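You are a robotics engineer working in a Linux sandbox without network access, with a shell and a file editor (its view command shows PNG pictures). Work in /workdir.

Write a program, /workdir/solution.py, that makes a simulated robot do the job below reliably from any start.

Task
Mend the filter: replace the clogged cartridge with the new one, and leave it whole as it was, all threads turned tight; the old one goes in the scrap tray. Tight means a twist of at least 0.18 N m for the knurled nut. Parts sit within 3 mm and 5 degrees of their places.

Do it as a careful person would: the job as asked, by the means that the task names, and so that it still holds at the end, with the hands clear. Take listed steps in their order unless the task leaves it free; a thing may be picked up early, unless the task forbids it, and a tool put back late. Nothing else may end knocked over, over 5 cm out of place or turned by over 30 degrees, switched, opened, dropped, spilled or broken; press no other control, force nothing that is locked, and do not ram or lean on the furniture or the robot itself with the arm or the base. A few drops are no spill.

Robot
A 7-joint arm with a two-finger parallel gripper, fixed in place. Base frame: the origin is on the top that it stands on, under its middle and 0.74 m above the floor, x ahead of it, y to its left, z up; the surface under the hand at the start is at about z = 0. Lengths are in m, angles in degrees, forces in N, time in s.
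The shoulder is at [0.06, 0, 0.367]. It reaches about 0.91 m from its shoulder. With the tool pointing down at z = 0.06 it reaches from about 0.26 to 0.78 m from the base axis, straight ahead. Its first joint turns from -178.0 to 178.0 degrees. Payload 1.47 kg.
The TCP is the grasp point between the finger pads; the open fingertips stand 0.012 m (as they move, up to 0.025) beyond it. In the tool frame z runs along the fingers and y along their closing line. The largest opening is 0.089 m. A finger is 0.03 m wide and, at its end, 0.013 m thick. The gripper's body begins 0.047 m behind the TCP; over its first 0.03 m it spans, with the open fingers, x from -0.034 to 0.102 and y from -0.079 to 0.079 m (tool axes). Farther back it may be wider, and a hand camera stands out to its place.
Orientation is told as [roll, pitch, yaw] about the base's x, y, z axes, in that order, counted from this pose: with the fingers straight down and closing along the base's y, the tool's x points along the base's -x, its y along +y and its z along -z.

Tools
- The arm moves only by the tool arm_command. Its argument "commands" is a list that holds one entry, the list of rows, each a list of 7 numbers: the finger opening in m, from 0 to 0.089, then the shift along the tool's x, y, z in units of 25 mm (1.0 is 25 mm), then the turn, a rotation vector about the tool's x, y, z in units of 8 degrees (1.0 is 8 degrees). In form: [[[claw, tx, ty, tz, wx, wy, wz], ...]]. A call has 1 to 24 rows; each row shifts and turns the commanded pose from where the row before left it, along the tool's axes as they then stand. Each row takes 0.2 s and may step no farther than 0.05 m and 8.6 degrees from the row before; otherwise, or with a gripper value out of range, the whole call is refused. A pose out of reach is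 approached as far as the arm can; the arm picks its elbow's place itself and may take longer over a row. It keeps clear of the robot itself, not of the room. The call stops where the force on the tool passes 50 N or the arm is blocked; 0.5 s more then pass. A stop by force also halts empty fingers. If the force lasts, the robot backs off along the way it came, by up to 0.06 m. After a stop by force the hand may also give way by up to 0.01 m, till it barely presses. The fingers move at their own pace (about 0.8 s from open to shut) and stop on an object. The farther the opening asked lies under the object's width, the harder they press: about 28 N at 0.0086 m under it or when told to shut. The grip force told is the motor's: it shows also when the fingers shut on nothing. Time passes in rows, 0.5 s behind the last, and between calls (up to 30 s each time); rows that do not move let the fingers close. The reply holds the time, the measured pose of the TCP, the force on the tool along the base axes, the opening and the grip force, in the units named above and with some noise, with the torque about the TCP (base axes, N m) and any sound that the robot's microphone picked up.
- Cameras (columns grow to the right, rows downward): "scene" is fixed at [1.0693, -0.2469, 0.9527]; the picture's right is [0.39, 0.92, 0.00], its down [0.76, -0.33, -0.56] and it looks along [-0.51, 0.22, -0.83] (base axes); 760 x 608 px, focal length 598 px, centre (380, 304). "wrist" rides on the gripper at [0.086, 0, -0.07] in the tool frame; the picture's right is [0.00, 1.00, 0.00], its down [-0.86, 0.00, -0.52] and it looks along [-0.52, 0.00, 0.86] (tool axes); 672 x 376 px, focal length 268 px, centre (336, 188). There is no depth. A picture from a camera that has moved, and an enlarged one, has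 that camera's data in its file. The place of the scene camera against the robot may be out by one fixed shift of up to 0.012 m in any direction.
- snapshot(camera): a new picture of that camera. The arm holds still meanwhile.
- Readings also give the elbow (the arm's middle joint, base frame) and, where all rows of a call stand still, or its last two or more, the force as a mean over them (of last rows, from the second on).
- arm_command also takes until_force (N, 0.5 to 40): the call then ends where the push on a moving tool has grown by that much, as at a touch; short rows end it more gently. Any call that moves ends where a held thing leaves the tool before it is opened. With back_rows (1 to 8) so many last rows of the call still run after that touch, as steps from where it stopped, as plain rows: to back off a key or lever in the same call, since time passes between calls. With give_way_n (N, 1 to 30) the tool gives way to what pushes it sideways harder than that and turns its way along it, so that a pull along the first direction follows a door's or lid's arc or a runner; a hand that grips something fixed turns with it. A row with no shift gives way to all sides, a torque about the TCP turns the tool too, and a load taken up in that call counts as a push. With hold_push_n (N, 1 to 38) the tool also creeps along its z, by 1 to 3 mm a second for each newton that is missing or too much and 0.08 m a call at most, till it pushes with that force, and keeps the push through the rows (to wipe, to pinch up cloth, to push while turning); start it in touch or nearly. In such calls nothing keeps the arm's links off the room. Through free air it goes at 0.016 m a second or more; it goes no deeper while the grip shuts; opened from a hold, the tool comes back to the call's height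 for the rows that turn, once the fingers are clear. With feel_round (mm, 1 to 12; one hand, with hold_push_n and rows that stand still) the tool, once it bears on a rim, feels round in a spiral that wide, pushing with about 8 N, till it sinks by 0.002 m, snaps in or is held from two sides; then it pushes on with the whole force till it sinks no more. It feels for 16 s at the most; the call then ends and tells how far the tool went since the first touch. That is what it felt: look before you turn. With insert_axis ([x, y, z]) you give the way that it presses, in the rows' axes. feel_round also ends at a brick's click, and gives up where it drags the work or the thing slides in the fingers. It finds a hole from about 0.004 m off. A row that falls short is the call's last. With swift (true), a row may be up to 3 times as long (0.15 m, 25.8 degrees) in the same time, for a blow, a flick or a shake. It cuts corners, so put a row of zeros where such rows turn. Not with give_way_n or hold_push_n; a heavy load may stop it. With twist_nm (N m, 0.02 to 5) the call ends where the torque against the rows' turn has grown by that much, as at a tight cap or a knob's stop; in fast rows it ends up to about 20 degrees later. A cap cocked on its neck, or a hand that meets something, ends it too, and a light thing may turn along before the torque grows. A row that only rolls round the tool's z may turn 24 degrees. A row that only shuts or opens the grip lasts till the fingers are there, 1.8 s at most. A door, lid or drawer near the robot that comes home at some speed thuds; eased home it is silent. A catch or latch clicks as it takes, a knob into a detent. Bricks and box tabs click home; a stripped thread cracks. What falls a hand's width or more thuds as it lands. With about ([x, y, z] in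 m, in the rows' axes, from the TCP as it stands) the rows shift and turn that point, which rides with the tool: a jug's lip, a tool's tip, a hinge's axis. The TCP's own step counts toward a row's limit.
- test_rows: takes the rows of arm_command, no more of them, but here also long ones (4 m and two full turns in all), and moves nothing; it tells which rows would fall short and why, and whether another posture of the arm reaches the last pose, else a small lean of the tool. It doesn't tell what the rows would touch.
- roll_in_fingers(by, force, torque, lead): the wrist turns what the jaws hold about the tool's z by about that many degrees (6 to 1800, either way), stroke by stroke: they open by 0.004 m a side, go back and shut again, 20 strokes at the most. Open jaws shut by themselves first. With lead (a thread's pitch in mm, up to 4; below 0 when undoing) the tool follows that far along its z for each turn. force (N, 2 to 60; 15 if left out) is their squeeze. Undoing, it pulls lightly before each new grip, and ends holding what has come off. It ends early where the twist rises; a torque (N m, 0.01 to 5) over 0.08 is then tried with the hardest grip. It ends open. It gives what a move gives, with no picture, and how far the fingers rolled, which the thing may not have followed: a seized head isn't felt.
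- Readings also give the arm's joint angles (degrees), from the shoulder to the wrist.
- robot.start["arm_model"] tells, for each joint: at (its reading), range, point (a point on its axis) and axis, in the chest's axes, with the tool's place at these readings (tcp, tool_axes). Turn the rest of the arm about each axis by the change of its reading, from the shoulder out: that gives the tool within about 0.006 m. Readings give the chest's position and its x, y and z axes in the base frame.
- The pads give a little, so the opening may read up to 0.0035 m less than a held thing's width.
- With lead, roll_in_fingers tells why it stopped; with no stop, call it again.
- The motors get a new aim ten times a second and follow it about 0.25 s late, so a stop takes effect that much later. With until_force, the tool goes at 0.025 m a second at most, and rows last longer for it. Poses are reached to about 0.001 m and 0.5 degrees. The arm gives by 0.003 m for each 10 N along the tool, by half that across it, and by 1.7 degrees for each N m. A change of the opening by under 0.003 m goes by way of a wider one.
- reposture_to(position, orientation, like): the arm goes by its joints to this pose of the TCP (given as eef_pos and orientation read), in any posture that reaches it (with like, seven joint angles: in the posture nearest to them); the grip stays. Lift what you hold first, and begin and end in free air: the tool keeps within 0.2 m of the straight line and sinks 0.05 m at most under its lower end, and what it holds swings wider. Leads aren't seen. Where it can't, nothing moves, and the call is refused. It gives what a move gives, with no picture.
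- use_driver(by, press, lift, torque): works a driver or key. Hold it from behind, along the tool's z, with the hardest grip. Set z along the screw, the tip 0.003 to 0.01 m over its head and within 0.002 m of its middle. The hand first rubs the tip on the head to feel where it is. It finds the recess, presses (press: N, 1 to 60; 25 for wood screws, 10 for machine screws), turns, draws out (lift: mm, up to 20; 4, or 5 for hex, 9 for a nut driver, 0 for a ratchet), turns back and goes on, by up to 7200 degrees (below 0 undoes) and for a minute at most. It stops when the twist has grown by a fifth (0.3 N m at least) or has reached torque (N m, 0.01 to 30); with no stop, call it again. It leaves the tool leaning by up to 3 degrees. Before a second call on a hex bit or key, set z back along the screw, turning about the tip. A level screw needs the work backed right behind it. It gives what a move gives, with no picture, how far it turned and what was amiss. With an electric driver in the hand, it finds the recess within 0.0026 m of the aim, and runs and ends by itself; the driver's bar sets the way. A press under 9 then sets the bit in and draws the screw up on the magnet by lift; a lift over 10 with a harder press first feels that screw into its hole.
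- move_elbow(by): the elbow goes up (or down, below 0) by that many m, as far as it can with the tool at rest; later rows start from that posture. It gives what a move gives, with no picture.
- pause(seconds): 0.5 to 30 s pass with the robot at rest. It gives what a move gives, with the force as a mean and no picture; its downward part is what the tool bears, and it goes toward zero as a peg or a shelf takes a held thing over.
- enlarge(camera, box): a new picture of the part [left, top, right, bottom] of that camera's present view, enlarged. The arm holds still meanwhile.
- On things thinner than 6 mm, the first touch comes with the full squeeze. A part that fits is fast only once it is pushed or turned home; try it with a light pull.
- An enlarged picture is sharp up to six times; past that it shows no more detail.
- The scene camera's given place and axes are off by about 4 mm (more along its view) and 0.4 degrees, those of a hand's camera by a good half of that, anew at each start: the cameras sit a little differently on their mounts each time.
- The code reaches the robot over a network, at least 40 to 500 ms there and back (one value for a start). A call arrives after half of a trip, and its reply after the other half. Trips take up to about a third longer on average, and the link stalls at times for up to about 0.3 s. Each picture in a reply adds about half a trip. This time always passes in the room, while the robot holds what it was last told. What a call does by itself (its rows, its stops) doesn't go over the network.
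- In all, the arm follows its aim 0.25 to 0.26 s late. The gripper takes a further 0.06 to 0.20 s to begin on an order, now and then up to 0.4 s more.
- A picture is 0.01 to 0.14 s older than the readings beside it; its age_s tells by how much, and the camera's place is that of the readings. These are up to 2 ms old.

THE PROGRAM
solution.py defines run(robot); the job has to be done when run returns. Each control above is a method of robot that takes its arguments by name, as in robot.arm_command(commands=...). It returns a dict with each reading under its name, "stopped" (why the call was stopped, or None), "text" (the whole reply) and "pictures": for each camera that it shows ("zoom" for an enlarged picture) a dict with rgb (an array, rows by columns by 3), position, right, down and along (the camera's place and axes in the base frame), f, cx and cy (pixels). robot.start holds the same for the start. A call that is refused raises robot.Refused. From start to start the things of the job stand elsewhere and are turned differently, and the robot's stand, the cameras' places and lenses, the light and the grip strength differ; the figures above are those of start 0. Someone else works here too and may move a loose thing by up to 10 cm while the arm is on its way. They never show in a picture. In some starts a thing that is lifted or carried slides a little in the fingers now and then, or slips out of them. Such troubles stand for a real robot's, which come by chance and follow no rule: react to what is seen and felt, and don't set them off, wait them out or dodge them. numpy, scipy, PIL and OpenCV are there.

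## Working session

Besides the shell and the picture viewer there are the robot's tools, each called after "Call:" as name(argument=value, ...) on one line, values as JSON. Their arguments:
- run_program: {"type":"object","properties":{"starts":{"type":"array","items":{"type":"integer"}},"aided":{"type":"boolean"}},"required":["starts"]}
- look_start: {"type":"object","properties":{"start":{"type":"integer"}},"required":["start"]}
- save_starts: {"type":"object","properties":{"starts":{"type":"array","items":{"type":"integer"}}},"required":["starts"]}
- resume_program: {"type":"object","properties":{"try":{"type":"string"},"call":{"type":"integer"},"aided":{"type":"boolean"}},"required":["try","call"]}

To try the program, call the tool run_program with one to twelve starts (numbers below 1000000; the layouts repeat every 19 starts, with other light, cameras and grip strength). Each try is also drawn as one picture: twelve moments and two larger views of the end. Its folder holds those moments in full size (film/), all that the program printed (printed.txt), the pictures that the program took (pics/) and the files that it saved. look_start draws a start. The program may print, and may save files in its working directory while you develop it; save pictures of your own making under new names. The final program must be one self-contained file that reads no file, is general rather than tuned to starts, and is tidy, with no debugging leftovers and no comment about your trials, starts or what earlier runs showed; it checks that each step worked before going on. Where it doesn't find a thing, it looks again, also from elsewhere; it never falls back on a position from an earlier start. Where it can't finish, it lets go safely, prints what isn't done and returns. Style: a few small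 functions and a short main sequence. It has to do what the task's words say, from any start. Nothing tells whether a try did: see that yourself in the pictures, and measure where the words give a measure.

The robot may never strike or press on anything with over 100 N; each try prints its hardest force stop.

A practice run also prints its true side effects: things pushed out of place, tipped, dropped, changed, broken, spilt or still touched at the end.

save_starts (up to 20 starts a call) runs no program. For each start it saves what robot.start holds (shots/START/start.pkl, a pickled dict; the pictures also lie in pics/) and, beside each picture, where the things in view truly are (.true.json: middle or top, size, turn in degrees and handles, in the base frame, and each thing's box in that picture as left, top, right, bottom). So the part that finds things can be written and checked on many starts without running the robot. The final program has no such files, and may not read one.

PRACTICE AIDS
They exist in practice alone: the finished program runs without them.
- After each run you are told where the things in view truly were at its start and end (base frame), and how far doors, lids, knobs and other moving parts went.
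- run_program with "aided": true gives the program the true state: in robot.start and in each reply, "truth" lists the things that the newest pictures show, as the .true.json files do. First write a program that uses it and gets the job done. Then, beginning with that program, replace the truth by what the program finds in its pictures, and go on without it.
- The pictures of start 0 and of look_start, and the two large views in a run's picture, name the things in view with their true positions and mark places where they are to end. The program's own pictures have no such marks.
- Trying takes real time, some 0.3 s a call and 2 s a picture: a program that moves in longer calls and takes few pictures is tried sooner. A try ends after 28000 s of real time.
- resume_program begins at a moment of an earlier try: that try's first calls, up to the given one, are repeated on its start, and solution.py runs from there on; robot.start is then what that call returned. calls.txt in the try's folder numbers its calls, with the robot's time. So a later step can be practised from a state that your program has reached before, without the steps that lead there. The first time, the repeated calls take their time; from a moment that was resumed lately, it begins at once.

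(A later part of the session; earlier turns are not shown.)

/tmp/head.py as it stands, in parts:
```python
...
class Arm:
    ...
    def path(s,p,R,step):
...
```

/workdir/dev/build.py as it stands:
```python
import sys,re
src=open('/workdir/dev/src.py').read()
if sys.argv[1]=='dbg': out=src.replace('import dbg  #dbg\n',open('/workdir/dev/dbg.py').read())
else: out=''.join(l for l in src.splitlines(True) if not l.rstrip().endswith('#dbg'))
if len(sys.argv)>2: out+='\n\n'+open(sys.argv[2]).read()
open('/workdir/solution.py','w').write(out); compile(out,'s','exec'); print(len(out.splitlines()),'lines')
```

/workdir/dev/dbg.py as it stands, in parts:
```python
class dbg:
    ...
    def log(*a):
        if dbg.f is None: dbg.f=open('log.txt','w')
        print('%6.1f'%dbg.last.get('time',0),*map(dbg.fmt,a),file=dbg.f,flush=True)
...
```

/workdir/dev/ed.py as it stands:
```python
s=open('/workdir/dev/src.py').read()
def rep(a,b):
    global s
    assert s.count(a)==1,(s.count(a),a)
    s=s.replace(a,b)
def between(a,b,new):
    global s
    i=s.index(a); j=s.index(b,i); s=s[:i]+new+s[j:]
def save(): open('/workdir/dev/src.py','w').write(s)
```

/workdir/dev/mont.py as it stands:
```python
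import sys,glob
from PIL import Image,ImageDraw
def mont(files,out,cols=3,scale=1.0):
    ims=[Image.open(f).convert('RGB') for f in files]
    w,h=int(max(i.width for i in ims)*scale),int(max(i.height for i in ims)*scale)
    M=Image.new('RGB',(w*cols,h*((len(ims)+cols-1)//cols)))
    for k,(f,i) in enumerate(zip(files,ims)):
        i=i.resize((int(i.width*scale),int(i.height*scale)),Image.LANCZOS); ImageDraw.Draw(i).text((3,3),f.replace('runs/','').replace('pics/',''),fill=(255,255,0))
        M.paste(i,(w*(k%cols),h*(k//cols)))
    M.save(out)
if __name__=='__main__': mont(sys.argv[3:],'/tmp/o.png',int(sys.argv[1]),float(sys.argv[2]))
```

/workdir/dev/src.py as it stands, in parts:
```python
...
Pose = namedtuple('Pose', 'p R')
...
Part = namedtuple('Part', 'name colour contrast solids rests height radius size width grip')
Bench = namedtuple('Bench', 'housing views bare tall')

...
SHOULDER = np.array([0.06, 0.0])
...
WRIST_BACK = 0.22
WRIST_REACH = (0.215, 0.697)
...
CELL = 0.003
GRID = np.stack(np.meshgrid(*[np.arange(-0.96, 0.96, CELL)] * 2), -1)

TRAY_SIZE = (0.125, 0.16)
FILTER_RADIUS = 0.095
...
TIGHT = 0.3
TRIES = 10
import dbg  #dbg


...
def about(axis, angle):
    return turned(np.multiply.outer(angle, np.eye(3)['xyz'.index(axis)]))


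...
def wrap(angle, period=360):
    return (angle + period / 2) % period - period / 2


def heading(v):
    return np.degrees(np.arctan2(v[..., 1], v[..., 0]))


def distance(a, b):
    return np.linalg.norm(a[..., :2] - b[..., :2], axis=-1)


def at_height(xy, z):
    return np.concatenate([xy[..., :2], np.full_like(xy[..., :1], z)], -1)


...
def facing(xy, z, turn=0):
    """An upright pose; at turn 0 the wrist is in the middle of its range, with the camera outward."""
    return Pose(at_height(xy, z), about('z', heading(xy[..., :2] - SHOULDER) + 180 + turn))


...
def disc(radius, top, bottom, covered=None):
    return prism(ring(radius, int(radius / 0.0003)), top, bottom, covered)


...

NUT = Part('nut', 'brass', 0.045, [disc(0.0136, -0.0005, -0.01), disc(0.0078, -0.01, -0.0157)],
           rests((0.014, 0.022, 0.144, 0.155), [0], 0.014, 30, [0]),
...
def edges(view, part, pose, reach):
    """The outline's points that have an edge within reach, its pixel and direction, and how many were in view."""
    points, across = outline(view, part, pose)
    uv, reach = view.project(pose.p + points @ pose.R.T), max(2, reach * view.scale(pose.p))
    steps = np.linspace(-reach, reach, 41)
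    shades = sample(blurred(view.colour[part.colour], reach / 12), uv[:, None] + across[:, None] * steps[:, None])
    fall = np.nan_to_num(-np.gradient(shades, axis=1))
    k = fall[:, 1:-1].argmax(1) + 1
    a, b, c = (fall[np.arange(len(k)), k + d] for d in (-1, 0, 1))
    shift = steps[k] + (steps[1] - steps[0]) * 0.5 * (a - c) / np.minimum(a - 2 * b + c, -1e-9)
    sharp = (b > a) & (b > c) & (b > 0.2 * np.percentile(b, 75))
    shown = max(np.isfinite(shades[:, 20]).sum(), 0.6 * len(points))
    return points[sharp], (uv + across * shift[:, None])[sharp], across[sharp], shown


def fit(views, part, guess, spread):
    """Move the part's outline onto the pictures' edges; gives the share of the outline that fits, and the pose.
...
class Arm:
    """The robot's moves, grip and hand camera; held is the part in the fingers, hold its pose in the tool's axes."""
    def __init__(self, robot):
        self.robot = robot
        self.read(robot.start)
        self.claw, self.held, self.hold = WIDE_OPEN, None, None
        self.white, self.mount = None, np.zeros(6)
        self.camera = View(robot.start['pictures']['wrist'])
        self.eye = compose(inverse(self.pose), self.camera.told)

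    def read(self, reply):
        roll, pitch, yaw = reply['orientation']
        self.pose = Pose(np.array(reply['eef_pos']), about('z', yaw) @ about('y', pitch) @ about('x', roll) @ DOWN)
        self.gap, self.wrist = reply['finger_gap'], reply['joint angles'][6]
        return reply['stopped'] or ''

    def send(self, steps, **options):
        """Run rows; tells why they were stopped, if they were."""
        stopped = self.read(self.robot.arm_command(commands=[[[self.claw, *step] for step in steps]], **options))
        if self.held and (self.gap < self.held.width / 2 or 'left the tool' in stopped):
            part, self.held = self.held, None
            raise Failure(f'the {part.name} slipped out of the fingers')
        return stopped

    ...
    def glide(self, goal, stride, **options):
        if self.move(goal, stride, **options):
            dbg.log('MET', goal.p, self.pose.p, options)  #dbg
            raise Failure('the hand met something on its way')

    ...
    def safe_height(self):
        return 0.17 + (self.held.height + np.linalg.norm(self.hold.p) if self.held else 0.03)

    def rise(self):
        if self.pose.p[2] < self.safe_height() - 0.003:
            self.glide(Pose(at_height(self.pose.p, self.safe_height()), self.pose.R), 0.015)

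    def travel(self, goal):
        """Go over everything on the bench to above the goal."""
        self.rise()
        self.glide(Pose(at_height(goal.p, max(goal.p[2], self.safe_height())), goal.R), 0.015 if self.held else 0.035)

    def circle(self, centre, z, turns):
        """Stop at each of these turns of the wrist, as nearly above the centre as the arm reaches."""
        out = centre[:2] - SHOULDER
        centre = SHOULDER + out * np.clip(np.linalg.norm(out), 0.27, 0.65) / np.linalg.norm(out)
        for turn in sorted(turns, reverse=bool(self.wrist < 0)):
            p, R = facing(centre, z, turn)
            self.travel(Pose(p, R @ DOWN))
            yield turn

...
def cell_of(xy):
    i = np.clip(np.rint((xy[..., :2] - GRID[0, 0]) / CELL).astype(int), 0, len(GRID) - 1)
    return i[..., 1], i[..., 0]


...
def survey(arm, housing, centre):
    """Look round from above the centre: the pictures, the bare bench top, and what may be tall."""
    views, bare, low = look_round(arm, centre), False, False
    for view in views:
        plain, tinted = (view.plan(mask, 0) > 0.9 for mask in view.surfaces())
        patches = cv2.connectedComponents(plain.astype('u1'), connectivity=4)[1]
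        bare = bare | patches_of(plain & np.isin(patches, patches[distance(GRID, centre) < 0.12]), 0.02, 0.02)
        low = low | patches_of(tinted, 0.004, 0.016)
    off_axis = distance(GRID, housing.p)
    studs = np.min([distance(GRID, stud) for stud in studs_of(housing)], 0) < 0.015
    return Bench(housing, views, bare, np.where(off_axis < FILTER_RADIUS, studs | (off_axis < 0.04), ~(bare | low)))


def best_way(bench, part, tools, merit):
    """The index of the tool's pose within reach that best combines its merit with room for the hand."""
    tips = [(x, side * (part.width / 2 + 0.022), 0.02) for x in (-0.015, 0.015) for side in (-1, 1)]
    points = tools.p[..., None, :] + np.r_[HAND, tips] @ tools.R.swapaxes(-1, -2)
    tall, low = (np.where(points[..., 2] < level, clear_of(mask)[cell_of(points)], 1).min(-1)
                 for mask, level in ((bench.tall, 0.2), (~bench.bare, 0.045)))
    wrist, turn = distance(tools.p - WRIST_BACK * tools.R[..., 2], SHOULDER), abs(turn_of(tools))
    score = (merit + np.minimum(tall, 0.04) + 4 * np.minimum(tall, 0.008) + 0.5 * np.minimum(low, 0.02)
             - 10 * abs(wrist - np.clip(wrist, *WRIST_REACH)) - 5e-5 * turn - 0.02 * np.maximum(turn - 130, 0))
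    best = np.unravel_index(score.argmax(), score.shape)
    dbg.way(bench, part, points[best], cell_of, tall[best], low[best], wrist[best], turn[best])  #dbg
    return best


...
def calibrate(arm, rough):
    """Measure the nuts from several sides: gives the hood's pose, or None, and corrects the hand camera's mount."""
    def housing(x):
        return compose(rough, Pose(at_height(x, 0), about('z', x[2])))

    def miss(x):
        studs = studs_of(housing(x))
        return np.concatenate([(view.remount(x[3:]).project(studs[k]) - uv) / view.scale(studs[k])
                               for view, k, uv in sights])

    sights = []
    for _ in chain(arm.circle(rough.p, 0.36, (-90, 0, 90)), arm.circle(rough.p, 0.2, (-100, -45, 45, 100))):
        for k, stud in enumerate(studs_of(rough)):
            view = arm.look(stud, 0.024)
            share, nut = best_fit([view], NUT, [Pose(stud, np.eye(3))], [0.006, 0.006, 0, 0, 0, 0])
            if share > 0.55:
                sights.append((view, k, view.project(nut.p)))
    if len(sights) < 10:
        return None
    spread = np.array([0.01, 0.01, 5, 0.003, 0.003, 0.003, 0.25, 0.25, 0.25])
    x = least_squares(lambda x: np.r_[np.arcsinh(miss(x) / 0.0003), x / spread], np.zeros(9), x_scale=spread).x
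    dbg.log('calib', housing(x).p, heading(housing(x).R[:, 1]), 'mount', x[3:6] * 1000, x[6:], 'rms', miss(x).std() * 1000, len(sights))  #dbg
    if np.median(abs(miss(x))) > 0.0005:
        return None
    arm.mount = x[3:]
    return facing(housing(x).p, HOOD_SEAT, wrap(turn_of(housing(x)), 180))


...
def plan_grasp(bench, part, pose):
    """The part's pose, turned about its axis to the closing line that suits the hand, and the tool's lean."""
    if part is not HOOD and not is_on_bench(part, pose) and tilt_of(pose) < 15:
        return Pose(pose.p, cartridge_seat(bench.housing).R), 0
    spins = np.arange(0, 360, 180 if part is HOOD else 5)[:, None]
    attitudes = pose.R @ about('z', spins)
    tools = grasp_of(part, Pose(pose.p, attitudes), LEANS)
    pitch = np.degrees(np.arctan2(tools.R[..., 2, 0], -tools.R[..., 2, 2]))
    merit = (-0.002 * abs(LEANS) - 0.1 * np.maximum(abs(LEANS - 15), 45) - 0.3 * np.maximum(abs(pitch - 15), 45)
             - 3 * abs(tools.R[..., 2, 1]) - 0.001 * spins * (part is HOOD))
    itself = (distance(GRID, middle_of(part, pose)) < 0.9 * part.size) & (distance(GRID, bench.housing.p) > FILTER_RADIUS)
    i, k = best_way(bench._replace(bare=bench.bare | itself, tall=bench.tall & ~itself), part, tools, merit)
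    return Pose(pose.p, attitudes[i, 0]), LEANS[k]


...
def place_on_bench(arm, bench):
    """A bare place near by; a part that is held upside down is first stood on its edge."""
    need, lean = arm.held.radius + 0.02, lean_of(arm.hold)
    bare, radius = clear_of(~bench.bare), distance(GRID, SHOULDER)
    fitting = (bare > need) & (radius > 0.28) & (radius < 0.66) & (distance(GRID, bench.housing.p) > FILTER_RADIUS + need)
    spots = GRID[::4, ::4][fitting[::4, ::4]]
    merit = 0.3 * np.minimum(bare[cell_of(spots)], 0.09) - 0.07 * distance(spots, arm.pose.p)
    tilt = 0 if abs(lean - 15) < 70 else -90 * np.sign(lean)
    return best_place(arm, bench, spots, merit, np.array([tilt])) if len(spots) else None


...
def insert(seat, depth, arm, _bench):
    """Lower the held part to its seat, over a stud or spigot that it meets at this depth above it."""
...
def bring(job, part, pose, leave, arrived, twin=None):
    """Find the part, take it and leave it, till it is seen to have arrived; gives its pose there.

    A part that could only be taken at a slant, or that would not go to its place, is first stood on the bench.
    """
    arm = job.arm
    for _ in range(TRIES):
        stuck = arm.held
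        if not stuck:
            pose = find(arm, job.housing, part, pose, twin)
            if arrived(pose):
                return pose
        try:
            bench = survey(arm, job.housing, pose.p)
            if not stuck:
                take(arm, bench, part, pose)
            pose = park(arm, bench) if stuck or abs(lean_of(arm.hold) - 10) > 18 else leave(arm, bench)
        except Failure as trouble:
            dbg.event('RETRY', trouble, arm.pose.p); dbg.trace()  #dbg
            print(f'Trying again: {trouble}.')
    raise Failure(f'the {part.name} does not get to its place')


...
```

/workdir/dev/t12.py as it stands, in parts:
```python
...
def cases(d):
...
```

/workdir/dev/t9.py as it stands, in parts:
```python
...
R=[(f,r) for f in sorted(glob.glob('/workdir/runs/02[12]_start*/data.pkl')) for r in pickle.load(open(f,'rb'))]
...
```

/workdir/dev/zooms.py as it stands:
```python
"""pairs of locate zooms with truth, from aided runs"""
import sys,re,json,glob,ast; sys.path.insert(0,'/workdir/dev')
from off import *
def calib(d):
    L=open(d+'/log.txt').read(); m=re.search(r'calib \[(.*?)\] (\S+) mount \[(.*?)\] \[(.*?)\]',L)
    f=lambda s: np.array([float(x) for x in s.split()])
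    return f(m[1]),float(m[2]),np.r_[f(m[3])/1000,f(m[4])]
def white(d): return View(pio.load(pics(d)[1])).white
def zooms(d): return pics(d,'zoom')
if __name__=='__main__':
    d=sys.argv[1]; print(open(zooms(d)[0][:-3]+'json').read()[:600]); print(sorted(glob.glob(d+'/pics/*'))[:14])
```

```bash
cd /workdir && cat > dev/e6.py <<'EOF'
def run(robot):
    robot=dbg.wrap(robot); arm=Arm(robot)
    def st(tag):
        r=dbg.last; e=np.array(r['elbow']); w=arm.pose.p-WRIST_BACK*arm.pose.R[:,2]
        side=(e[:2]-SHOULDER)@about('z',heading(w[:2]-SHOULDER))[:2,1]
        dbg.log(tag,'side %.3f'%side,e,np.array(r['joint angles']),arm.pose.p)
    for c in (np.array([0.33,0.1,0]),np.array([0.42,0.1,0])):
      for by in (0.3,0.03):
        for z in (0.36,0.2):
          for t in arm.circle(c,z,(-85,85)):
            st('turn %d'%t)
            arm.read(robot.move_elbow(by=by)); st('  up %.2f'%by)
    for t in arm.circle(c,0.36,(-85,85)): st('turn')
    for i in range(3): arm.send([[0]*6]*10); st('still')
EOF
python3 - <<'EOF'
import sys; sys.path.insert(0,'/workdir/dev')
from ed import *
import ed
rep("disc(0.0136, -0.0005, -0.01), disc(0.0078, -0.01, -0.0157)","disc(0.0137, -0.0004, -0.0102), disc(0.0078, -0.0102, -0.0157)")
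rep("[Pose(stud, np.eye(3))], [0.006, 0.006, 0, 0, 0, 0])","[Pose(stud, np.eye(3))], [0.006, 0.006, 0.006, 0, 0, 0])")
rep("spread = np.array([0.01, 0.01, 5, 0.003, 0.003, 0.003, 0.25, 0.25, 0.25])","spread = np.array([0.01, 0.01, 5, 0.003, 0.003, 0.005, 0.25, 0.25, 0.25])")
save()
EOF
python3 dev/build.py dbg dev/e6.py
```

```text
1072 lines
```

Call:
run_program(starts=[48])

```text
start 48: the program ran to its end; ended at 88 s after 37 calls; force stops 0; side effects: none; picture: runs/026_start48/film.png
truly, at the start (base frame, m): new cartridge middle [0.264, 0.114, 0.035], turned -106.0 degrees; filter hood middle [0.339, 0.297, 0.09], turned 45.0 degrees; knurled nut middle [0.294, 0.252, 0.133], turned 45.0 degrees; knurled nut middle [0.385, 0.342, 0.133], turned 45.0 degrees; clogged cartridge middle [0.339, 0.297, 0.065], turned 45.0 degrees; scrap tray top [0.443, 0.557, 0.004], turned 55.0 degrees; scrap tray middle [0.443, 0.557, 0.018], turned 55.0 degrees
truly, at the end (base frame, m): new cartridge middle [0.264, 0.114, 0.035], turned -106.0 degrees; filter hood middle [0.339, 0.297, 0.09], turned 45.0 degrees; knurled nut middle [0.294, 0.252, 0.133], turned 45.0 degrees; knurled nut middle [0.385, 0.342, 0.133], turned 45.0 degrees; clogged cartridge middle [0.339, 0.297, 0.065], turned 45.0 degrees; scrap tray top [0.443, 0.557, 0.004], turned 55.0 degrees
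```

```bash
cd /workdir && cut -c1-190 runs/026_start48/log.txt
```

```text
   3.0 turn 85 side -0.008 [-0.0671 -0.0558 0.6301] [22.9 -38 -2.1 144.7 -1.4 73.3 -83.6] [0.33 0.0995 0.3591]
   3.9   up 0.30 side -0.008 [-0.0671 -0.0558 0.6301] [22.9 -37.9 -2.1 144.7 -1.4 73.3 -83.6] [0.3301 0.0996 0.3591]
   9.0 turn -85 side 0.125 [-0.0943 0.0765 0.6063] [-18 -44.4 29.4 143.5 20.6 77.8 64.1] [0.3304 0.1002 0.3599]
  10.1   up 0.30 side 0.071 [-0.0869 0.0212 0.625] [-1.6 -39.7 17.2 144.1 11.4 74.7 73.5] [0.3305 0.0999 0.3598]
  12.1 turn -85 side 0.052 [-0.0213 0.0257 0.6551] [-1.3 -25.2 24 162.7 15.2 41.6 73.9] [0.3305 0.1007 0.1991]
  12.9   up 0.30 side 0.052 [-0.0213 0.0257 0.6551] [-1.3 -25.2 24 162.7 15.2 41.6 73.9] [0.3305 0.1007 0.1992]
  18.1 turn 85 side -0.016 [-0.0015 -0.0403 0.6578] [28.1 -24.2 -8.6 163.2 -5.6 40.7 -81] [0.33 0.0995 0.2008]
  19.0   up 0.30 side -0.016 [-0.0015 -0.0403 0.6578] [28.1 -24.2 -8.6 163.2 -5.6 40.7 -81] [0.33 0.0995 0.2007]
  20.9 turn 85 side -0.025 [-0.0616 -0.0717 0.6299] [28.4 -38.2 -6.6 144.6 -4.2 73.4 -81] [0.3299 0.0994 0.3593]
  21.8   up 0.03 side -0.025 [-0.0616 -0.0717 0.6299] [28.4 -38.2 -6.6 144.7 -4.2 73.4 -81] [0.3298 0.0993 0.3592]
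  26.9 turn -85 side 0.105 [-0.0917 0.0554 0.6158] [-11.9 -42.4 25 144 17.1 76.2 67.5] [0.3303 0.0999 0.3594]
  28.2   up 0.03 side 0.005 [-0.0747 -0.0447 0.6321] [18.1 -37.8 1.7 144.6 1.1 73.2 83.6] [0.3302 0.0999 0.359]
  30.2 turn -85 side 0.008 [-0.007 -0.0168 0.6534] [18.1 -24 2.6 162.9 1.4 41 84.3] [0.3304 0.1001 0.2017]
  31.1   up 0.03 side 0.008 [-0.007 -0.0168 0.6534] [18.1 -24 2.6 162.9 1.4 41 84.3] [0.3305 0.1002 0.202]
  36.2 turn 85 side -0.066 [0.0198 -0.085 0.6488] [48.5 -26.4 -31.1 162.6 -19.9 42.4 -70.4] [0.3296 0.1003 0.1977]
  37.3   up 0.03 side -0.039 [0.0123 -0.0589 0.6523] [37.9 -24.4 -19.4 162.9 -12 41 -76.2] [0.3299 0.1003 0.1979]
  39.4 turn 85 side -0.038 [0.025 -0.049 0.6605] [37.7 -20.6 -19.7 130.6 -7.3 69.3 -78.8] [0.4213 0.0992 0.3606]
  40.3   up 0.30 side -0.038 [0.025 -0.049 0.6605] [37.7 -20.6 -19.7 130.7 -7.3 69.3 -78.8] [0.4211 0.0992 0.3604]
  45.5 turn -85 side 0.009 [0.0096 -0.005 0.6638] [10.3 -20.2 4.7 131.6 1.8 68.3 83.5] [0.4188 0.1006 0.3604]
  46.3   up 0.30 side 0.009 [0.0096 -0.005 0.6638] [10.3 -20.2 4.7 131.6 1.8 68.3 83.5] [0.4188 0.1006 0.3604]
  48.3 turn -85 side 0.003 [0.0809 0.009 0.6632] [9.6 -6 6.1 146.9 1.2 39.1 84.2] [0.4197 0.1007 0.2001]
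  49.1   up 0.30 side 0.003 [0.0809 0.009 0.6632] [9.6 -6.1 6.1 146.9 1.2 39.1 84.2] [0.4198 0.1007 0.2003]
  54.3 turn 85 side -0.002 [0.0829 0.0045 0.6619] [19 -6 -3.4 147 -0.7 38.9 -84] [0.4197 0.1003 0.1993]
  55.2   up 0.30 side -0.002 [0.0829 0.0045 0.6619] [19 -6 -3.4 147 -0.7 38.9 -84] [0.4197 0.1003 0.1993]
  57.1 turn 85 side -0.012 [0.0159 -0.025 0.661] [21.9 -19.8 -5.7 131 -2 68.8 -83.3] [0.4199 0.0992 0.361]
  58.0   up 0.03 side -0.012 [0.0159 -0.025 0.661] [21.9 -19.7 -5.7 131 -2 68.8 -83.3] [0.42 0.0992 0.361]
  63.2 turn -85 side 0.031 [0.008 0.018 0.6601] [-3.1 -20.5 16.3 131.2 6.1 68.6 79.1] [0.4209 0.0997 0.3594]
  64.0   up 0.03 side 0.031 [0.008 0.018 0.6601] [-3.1 -20.5 16.3 131.2 6.1 68.6 79] [0.4209 0.0996 0.3594]
  66.0 turn -85 side 0.008 [0.0797 0.0135 0.6637] [-3.7 -6.5 19.2 147 3.5 39.5 82.2] [0.4191 0.0981 0.2001]
  66.8   up 0.03 side 0.008 [0.0797 0.0135 0.6637] [-3.7 -6.5 19.2 146.9 3.5 39.5 82.2] [0.4191 0.0981 0.2002]
  72.0 turn 85 side 0.005 [0.0778 0.0104 0.6648] [8.2 -6 7.6 146.9 1.3 38.9 -85.9] [0.4207 0.1015 0.2004]
  72.9   up 0.03 side 0.005 [0.0778 0.0104 0.6648] [8.2 -6 7.6 146.9 1.3 38.9 -85.8] [0.4207 0.1015 0.2005]
  74.8 turn side 0.013 [0.0074 -0.0013 0.6596] [8.7 -19.6 6 130.9 2.2 68.4 -87] [0.4219 0.1006 0.3612]
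  80.2 turn side 0.063 [-0.0014 0.0481 0.6529] [-18.4 -23.1 29.7 131.4 11.9 69.7 74.8] [0.4177 0.1003 0.3576]
  82.7 still side 0.063 [-0.0014 0.0481 0.6529] [-18.4 -23.1 29.7 131.4 11.9 69.7 74.8] [0.4177 0.1003 0.3576]
  85.3 still side 0.063 [-0.0014 0.0481 0.6529] [-18.4 -23.1 29.7 131.4 11.9 69.7 74.8] [0.4177 0.1003 0.3576]
  87.9 still side 0.063 [-0.0014 0.0481 0.6529] [-18.4 -23.1 29.7 131.4 11.9 69.7 74.8] [0.4177 0.1003 0.3576]
```

```bash
cd /workdir && for s in 40 47 48; do echo "== $s"; grep -vE "  fit|height|undo|pleats|collar|landing|tray\?" runs/024_start$s/log.txt | awk '/put_the_new/{p=1} p' | cut -c1-210 | head -38; done
```

```text
== 40
 723.4 ===== put_the_new_cartridge_in
 735.1 guess new cartridge [0.732 0.27 0.072] tilt 0 score 0.4376
 750.8 found new cartridge [0.7315 0.2726 0.0356] tilt 0 yaw -6.431
 750.8    truth new cartridge tcp [0.6629 0.2434 0.2516] true [('new', [0.731, 0.272, 0.035], 35.0, 0), ('clo', [0.28, 0.312, 0.039], 145.0, 0)]
 760.0   way039 new cartridge room 0.0282 1 wrist 0.6874 turn 23.62
 760.0 pick new cartridge lean 10 turn -23.53
 783.6 BADGRIP new cartridge 0
 783.6 !! RETRY the fingers did not get the new cartridge [0.7289 0.2752 0.0756]
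 783.6 trace bring > take > pick > grip
 789.3 guess new cartridge [0.7315 0.2726 0.0706] tilt 0 score None
 805.5 guess new cartridge [0.786 0.318 0.072] tilt 0 score 0.6956
 821.9 found new cartridge [0.7884 0.3186 0.0354] tilt 0 yaw -6.109
 821.9    truth new cartridge tcp [0.6534 0.2616 0.2521] true [('new', [0.788, 0.318, 0.035], 31.0, 0), ('clo', [0.28, 0.312, 0.039], 145.0, 0)]
 831.1   way044 new cartridge room 0.0348 1 wrist 0.6971 turn 10.36
 831.1 pick new cartridge lean 25 turn 10.27
 860.9 hold new cartridge [3.23 -0.4475 8.822] [-0.028 -25.14 -0.0062] 1.014
 860.9    in hand new cartridge tcp [0.5442 0.2822 0.2476] true [('new', [0.551, 0.282, 0.206], -4.0, 0), ('clo', [0.28, 0.312, 0.039], 145.0, 0)]
 868.0 hold new cartridge [3.462 -0.5696 8.556] [-0.0708 -25.28 -0.0157] 0.9857
 868.0    in hand new cartridge tcp [0.5427 0.2806 0.1262] true [('new', [0.549, 0.281, 0.085], -4.0, 0), ('clo', [0.28, 0.312, 0.039], 145.0, 0)]
 877.0 touch new cartridge 0.0426 [-0.7035 -0.3676]
 883.0 guess new cartridge [0.5501 0.2805 0.1] tilt 0 score None
 889.7 found new cartridge [0.5492 0.2802 0.0656] tilt 0 yaw -175.2
 889.7    truth new cartridge tcp [0.5509 0.2798 0.2485] true [('new', [0.549, 0.28, 0.065], -4.0, 0), ('clo', [0.28, 0.312, 0.039], 145.0, 0)]
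 889.7 ===== put_the_hood_on
 891.8 guess hood [0.3248 0.0968 0.095] tilt 0 score None
 899.0 found hood [0.3246 0.0969 0.0475] tilt 0 yaw -80.25
 899.0    truth hood tcp [0.3278 0.0968 0.2479] true [('fil', [0.324, 0.096, 0.06], -170.0, 0)]
 908.1 stop: stopped in row 3: the arm was blocked (forearm on something outside); the commanded pose i [0.3278, 0.0937, 0.3604] [-1.0, 0.8, -0.2]
 908.1 MET [0.3246 0.0969 0.36] [0.3278 0.0937 0.3604] {}
 908.1 !! RETRY the hand met something on its way [0.3278 0.0937 0.3604]
 908.1 trace bring > survey > look_round > circle > travel > glide
 909.8 guess hood [0.3246 0.0969 0.095] tilt 0 score None
 918.1 stop: stopped in row 14: the arm was blocked (forearm on something outside); the commanded pose  [0.3298, 0.0934, 0.2501] [0.0, 0.2, 1.1]
 918.1 MET [0.3246 0.0969 0.25] [0.3298 0.0934 0.2501] {}
 918.1 trace run > put_the_hood_on > put_in > bring > find > circle > travel > glide
== 47
 745.0 ===== put_the_new_cartridge_in
 757.4 guess new cartridge [0.714 0.204 0.072] tilt 0 score 0.7472
 772.0 found new cartridge [0.7128 0.2048 0.0358] tilt 0 yaw 6.203
 772.0    truth new cartridge tcp [0.6809 0.1948 0.2497] true [('new', [0.713, 0.205, 0.035], -26.0, 0), ('clo', [0.269, 0.212, 0.039], 126.0, 0)]
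 781.5   way039 new cartridge room 0.024 1 wrist 0.6842 turn 6.211
 781.5 pick new cartridge lean 0 turn -6.211
 812.3 hold new cartridge [-0.786 0.3665 8.501] [0.9834 -0.1413 0] 0.9294
 812.3    in hand new cartridge tcp [0.5502 0.1806 0.2451] true [('new', [0.55, 0.181, 0.202], -39.0, 1), ('clo', [0.269, 0.212, 0.039], 126.0, 0)]
 819.6 hold new cartridge [-0.8858 0.1496 8.818] [1.442 -0.5523 -0.003] 0.8214
 819.6    in hand new cartridge tcp [0.5509 0.1793 0.1274] true [('new', [0.551, 0.179, 0.084], -39.0, 0), ('clo', [0.269, 0.212, 0.039], 126.0, 0)]
 828.5 touch new cartridge -0.0198 [0.0865 0.2312]
 834.6 guess new cartridge [0.5496 0.1799 0.1] tilt 0 score None
 842.2 found new cartridge [0.5502 0.1794 0.0655] tilt 0 yaw -185.1
 842.2    truth new cartridge tcp [0.5502 0.1798 0.2507] true [('new', [0.551, 0.18, 0.065], -39.0, 0), ('clo', [0.269, 0.212, 0.039], 126.0, 0)]
 842.2 ===== put_the_hood_on
 844.4 guess hood [0.3475 -0.0101 0.095] tilt 0 score None
 851.6 found hood [0.3472 -0.0103 0.0475] tilt 0 yaw -112.7
 851.6    truth hood tcp [0.3483 -0.0106 0.2516] true [('fil', [0.348, -0.01, 0.06], 157.0, 0)]
 860.9   way045 hood room 0.0096 1 wrist 0.2874 turn 69.35
 860.9 pick hood lean 0 turn 69.35
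 868.5 !! RETRY the hood is no longer where it was seen [0.3462 -0.0098 0.1846]
 868.5 trace bring > take > pick
 872.2 guess hood [0.3472 -0.0103 0.095] tilt 0 score None
 929.1 guess hood [0.3 -0.006 0.095] tilt 0 score 0.3635
 966.0 found hood [0.2966 -0.0085 0.0475] tilt 0 yaw 67.11
 966.0    truth hood tcp [0.3298 -0.0073 0.2498] true [('fil', [0.297, -0.008, 0.06], 157.0, 0)]
 975.4   way050 hood room 0.0156 1 wrist 0.2368 turn 69.17
 975.4 pick hood lean 0 turn 69.17
 987.4 short [0.2965 -0.0086 0.1537] [0.2958 -0.0084 0.1675]
 988.3 short [0.2965 -0.0086 0.1537] [0.2958 -0.0084 0.1676]
 989.1 short [0.2965 -0.0086 0.1537] [0.2958 -0.0084 0.1676]
 989.1 !! RETRY the arm does not get to its goal [0.2958 -0.0084 0.1676]
 989.1 trace bring > take > pick > lower > glide > move
 993.3 guess hood [0.2966 -0.0085 0.095] tilt 0 score None
 999.2 found hood [0.2966 -0.0081 0.0475] tilt 0 yaw -112.9
 999.2    truth hood tcp [0.3302 -0.0112 0.2502] true [('fil', [0.297, -0.008, 0.06], 157.0, 0)]
1008.6   way053 hood room 0.015 1 wrist 0.2368 turn 69.06
1008.6 pick hood lean 0 turn 69.06
== 48
 717.1 ===== put_the_new_cartridge_in
 727.9 guess new cartridge [0.264 0.114 0.072] tilt 0 score 0.8846
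 743.2 found new cartridge [0.2639 0.1133 0.0351] tilt 0 yaw 0.0727
 743.2    truth new cartridge tcp [0.2952 0.1303 0.2497] true [('new', [0.264, 0.114, 0.035], -106.0, 0), ('clo', [0.443, 0.561, 0.039], 55.0, 0)]
 751.8   way038 new cartridge room 0.045 1 wrist 0.2333 turn 124
 751.8 pick new cartridge lean 0 turn -124
 772.8 stop: stopped in row 5: the arm was blocked (arm near the robot's body); the commanded pose is n [0.2653, 0.1141, 0.0884] [0.2, 0.8, -0.4]
 772.8 MET [0.2639 0.1137 0.0749] [0.2653 0.1141 0.0884] {'until_force': 6}
 772.8 !! RETRY the hand met something on its way [0.2653 0.1141 0.0884]
 772.8 trace bring > take > pick > lower > glide
 777.5 guess new cartridge [0.2639 0.1133 0.0701] tilt 0 score None
 784.1 found new cartridge [0.2639 0.1135 0.0355] tilt 0 yaw 0.3458
 784.1    truth new cartridge tcp [0.2955 0.131 0.2522] true [('new', [0.264, 0.114, 0.035], -106.0, 0), ('clo', [0.443, 0.561, 0.039], 55.0, 0)]
 792.7   way041 new cartridge room 0.045 1 wrist 0.2333 turn 123.8
 792.7 pick new cartridge lean 0 turn -123.8
 808.9 stop: stopped in row 5: the arm was blocked (arm near the robot's body); the commanded pose is n [0.2643, 0.114, 0.0887] [-0.6, 0.8, -0.4]
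 808.9 MET [0.2639 0.1138 0.0748] [0.2643 0.114 0.0887] {'until_force': 6}
 808.9 !! RETRY the hand met something on its way [0.2643 0.114 0.0887]
 808.9 trace bring > take > pick > lower > glide
 813.8 guess new cartridge [0.2639 0.1135 0.0705] tilt 0 score None
 820.5 found new cartridge [0.2641 0.1135 0.0362] tilt 0 yaw 0.1417
 820.5    truth new cartridge tcp [0.2954 0.1318 0.2501] true [('new', [0.264, 0.114, 0.035], -106.0, 0), ('clo', [0.443, 0.561, 0.039], 55.0, 0)]
 829.1   way044 new cartridge room 0.045 1 wrist 0.2335 turn 123.9
 829.1 pick new cartridge lean 0 turn -123.9
 845.1 stop: stopped in row 4: the arm was blocked (arm near the robot's body); the commanded pose is n [0.2638, 0.1135, 0.0914] [-0.4, -0.7, -0.1]
 845.1 MET [0.2641 0.1137 0.0751] [0.2638 0.1135 0.0914] {'until_force': 6}
 845.1 !! RETRY the hand met something on its way [0.2638 0.1135 0.0914]
 845.1 trace bring > take > pick > lower > glide
 849.8 guess new cartridge [0.2641 0.1135 0.0712] tilt 0 score None
 856.4 found new cartridge [0.2639 0.1135 0.0355] tilt 0 yaw -3.201
 856.4    truth new cartridge tcp [0.2959 0.131 0.2508] true [('new', [0.264, 0.114, 0.035], -106.0, 0), ('clo', [0.443, 0.561, 0.039], 55.0, 0)]
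 865.0   way047 new cartridge room 0.042 1 wrist 0.2333 turn 122.3
 865.0 pick new cartridge lean 0 turn -122.3
 890.5 !! RETRY the new cartridge does not come free [0.2641 0.1136 0.0748]
 890.5 trace bring > take > pick
 895.8 guess new cartridge [0.2639 0.1135 0.0705] tilt 0 score None
 902.4 found new cartridge [0.2644 0.1127 0.0352] tilt 0 yaw -0.0305
 902.4    truth new cartridge tcp [0.2958 0.1314 0.2501] true [('new', [0.264, 0.113, 0.035], -107.0, 0), ('clo', [0.443, 0.561, 0.039], 55.0, 0)]
```

```bash
cd /workdir && grep -E "fit04[01]" runs/024_start40/log.txt; python3 dev/mont.py 4 0.8 runs/024_start40/fit040_new.jpg runs/024_start47/fit050_map.jpg runs/024_start48/fit038_map.jpg runs/024_start40/fit044_map.jpg
```

```text
 768.4   fit040 new cartridge 1 [-0.1505 2.265 -0.932] tilt 0.0 share 0.45
 795.8   fit041 new cartridge 2 [0.433 -7.32 10.24] tilt 10.6 share 0.50
```

View /tmp/o.png

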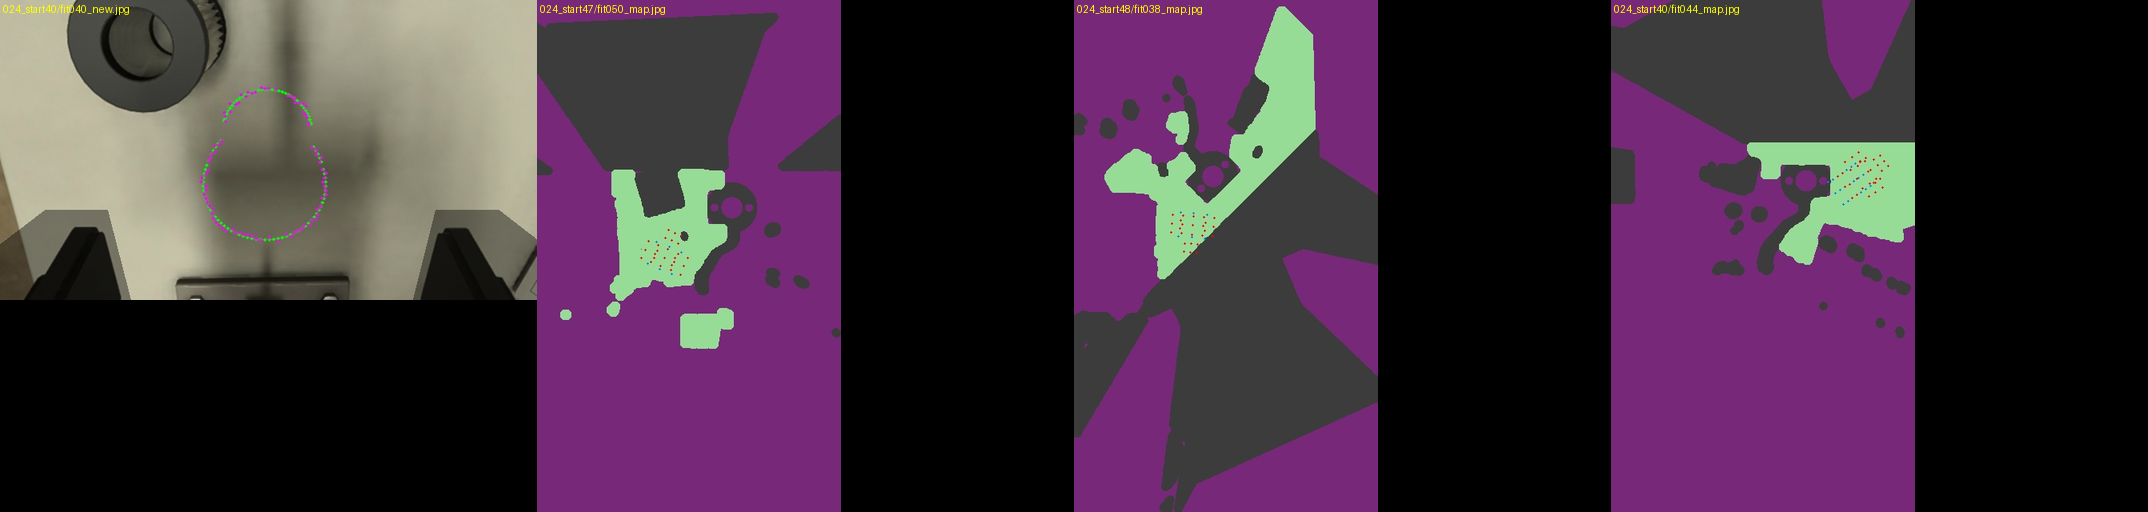

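```bash
cd /workdir && python3 - <<'EOF'
import sys; sys.path.insert(0,'/workdir/dev')
from ed import *
rep("sharp = (b > a) & (b > c) & (b > 0.2 * np.percentile(b, 75))","sharp = (b > a) & (b > c) & (b > max(0.2 * np.percentile(b, 75), FAINT * part.contrast))")
rep("TRIES = 10\n","TRIES = 10\nFAINT = 0.02\n")
save()
EOF
cat > dev/t15.py <<'EOF'
"""shares of logged locate fits at several FAINT levels"""
from t12 import *
for d in sys.argv[1:]:
    for t,part,g,V,T,F in cases(d):
        yaw=float(F.split('yaw')[1]) if F else 0
        out=[]
        for f in (0,.01,.02,.04):
            src.FAINT=f
            out.append('%.2f'%fit(V,part,Pose(g,about('z',yaw)),[0.008, 0.008, 0.008, 10, 10, 10])[0])
        print(d[-2:],'%.0f'%t,part.name[:7],'z%.3f'%g[2],'found' if F else 'NONE',*out,flush=True)
EOF
cd dev; export OMP_NUM_THREADS=1; (python3 t15.py ../runs/024_start{40,42,43} > /tmp/a.txt &  python3 t15.py ../runs/024_start{45,49,51} > /tmp/b.txt; wait); cat /tmp/a.txt /tmp/b.txt | sort -k5,5 -k3,4 | awk '{k=$3" "substr($4,1,5)" "$5; if($5=="NONE"||$3=="new"&&$6=="NONE"||$8<0.85) print}'
```

```text
43 861 hood z0.095 NONE 0.39 0.04 0.05 0.00
51 1121 hood z0.095 NONE 0.34 0.09 0.07 0.08
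45 744 hood z0.125 NONE 0.31 0.09 0.06 0.04
49 876 clogged z0.075 found 0.40 0.40 0.40 0.39
45 1057 hood z0.095 found 0.37 0.37 0.37 0.36
49 1005 hood z0.095 found 0.86 0.86 0.84 0.73
40 553 hood z0.125 found 0.79 0.79 0.79 0.71
42 571 hood z0.125 found 0.82 0.82 0.82 0.77
49 1076 hood z0.125 found 0.84 0.84 0.84 0.77
49 736 hood z0.125 found 0.83 0.83 0.83 0.73
45 918 new car z0.070 NONE 0.47 0.00 0.00 0.00
40 796 new car z0.071 NONE 0.50 0.00 0.00 0.00
```

```bash
cd /workdir && python3 - <<'EOF'
import sys; sys.path.insert(0,'/workdir/dev')
from ed import *
rep("FAINT * part.contrast","0.015 * part.contrast"); rep("FAINT = 0.02\n","")
rep("'housing views bare tall')","'housing views bare tall mishaps')")
rep("""GRID = np.stack(np.meshgrid(*[np.arange(-0.96, 0.96, CELL)] * 2), -1)
""","""GRID = np.stack(np.meshgrid(*[np.arange(-0.96, 0.96, CELL)] * 2), -1)
STAND = np.all(abs(GRID - (0, 0.04)) < (0.16, 0.2), -1)
""")
rep("""        self.white, self.mount = None, np.zeros(6)
""","""        self.white, self.mount, self.mishaps = None, np.zeros(6), []
""")
rep("""        self.gap, self.wrist = reply['finger_gap'], reply['joint angles'][6]
""","""        self.gap, self.wrist, self.elbow = reply['finger_gap'], reply['joint angles'][6], np.array(reply['elbow'])
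""")
rep("""    def travel(self, goal):
        \"\"\"Go over everything on the bench to above the goal.\"\"\"
        self.rise()
        self.glide(Pose(at_height(goal.p, max(goal.p[2], self.safe_height())), goal.R), 0.015 if self.held else 0.035)
""","""    def lift_elbow(self):
        \"\"\"Turns of the wrist swing the elbow out to the side, where it may meet the room: bring it back up.\"\"\"
        sideways = facing(self.pose.p - WRIST_BACK * self.pose.R[:, 2], 0).R[:2, 1]
        for _ in range(3):
            if abs((self.elbow[:2] - SHOULDER) @ sideways) > 0.055:
                dbg.log('  elbow', (self.elbow[:2] - SHOULDER) @ sideways, self.elbow, distance(self.pose.p, SHOULDER))  #dbg
                self.read(self.robot.move_elbow(by=0.03))

    def travel(self, goal):
        \"\"\"Go over everything on the bench to above the goal.\"\"\"
        self.rise()
        self.glide(Pose(at_height(goal.p, max(goal.p[2], self.safe_height())), goal.R), 0.015 if self.held else 0.035)
        self.lift_elbow()
""")
rep("np.clip(np.linalg.norm(out), 0.27, 0.65)","np.clip(np.linalg.norm(out), 0.3, 0.65)")
rep("""    return Bench(housing, views, bare, np.where(off_axis < FILTER_RADIUS, studs | (off_axis < 0.04), ~(bare | low)))
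""","""    tall = np.where(off_axis < FILTER_RADIUS, studs | (off_axis < 0.04), ~(bare | low))
    return Bench(housing, views, bare & ~STAND, tall | STAND, arm.mishaps)
""")
rep("""    score = (merit + np.minimum(tall, 0.04) + 4 * np.minimum(tall, 0.008) + 0.5 * np.minimum(low, 0.02)
             - 10 * abs(wrist - np.clip(wrist, *WRIST_REACH)) - 5e-5 * turn - 0.02 * np.maximum(turn - 130, 0))
""","""    room = np.minimum(tall, 0.04) + 4 * np.minimum(tall, 0.008) + 0.5 * np.minimum(low, 0.02)
    strain = 10 * abs(wrist - np.clip(wrist, *WRIST_REACH)) + np.interp(turn, [0, 90, 130, 180], [0, 0.008, 0.04, 1])
    repeats = sum((distance(tools.p, p) < 0.03) & ((tools.R * R).sum((-1, -2)) > 2.9) for p, R in bench.mishaps)
    score = merit + room - strain - 0.02 * repeats
""")
rep("""    merit = 0.3 * np.minimum(bare[cell_of(spots)], 0.09) - 0.07 * distance(spots, arm.pose.p)
""","""    merit = (0.3 * np.minimum(bare[cell_of(spots)], 0.09) + 0.3 * np.minimum(radius[cell_of(spots)], 0.36)
             - 0.07 * distance(spots, arm.pose.p))
""")
rep("""            print(f'Trying again: {trouble}.')
""","""            print(f'Trying again: {trouble}.')
            arm.mishaps.append(arm.pose)
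""")
rep("bench._replace(bare=bench.bare | itself, tall=bench.tall & ~itself)","bench._replace(bare=bench.bare | itself, tall=bench.tall & ~itself | STAND)")
save()
EOF
python3 dev/build.py dbg; grep -n "" runs/024_start47/calls.txt | awk '$2>850 && $2<870' | cut -c1-100 | head -5; head -3 runs/024_start47/calls.txt | cut -c1-200
```

```text
1071 lines
297:297 851.6 s arm_command
298:298 851.7 s enlarge
299:299 853.9 s arm_command
300:300 854.0 s snapshot
301:301 857.4 s arm_command
1 3.9 s arm_command
2 4.1 s snapshot
3 7.5 s arm_command
```

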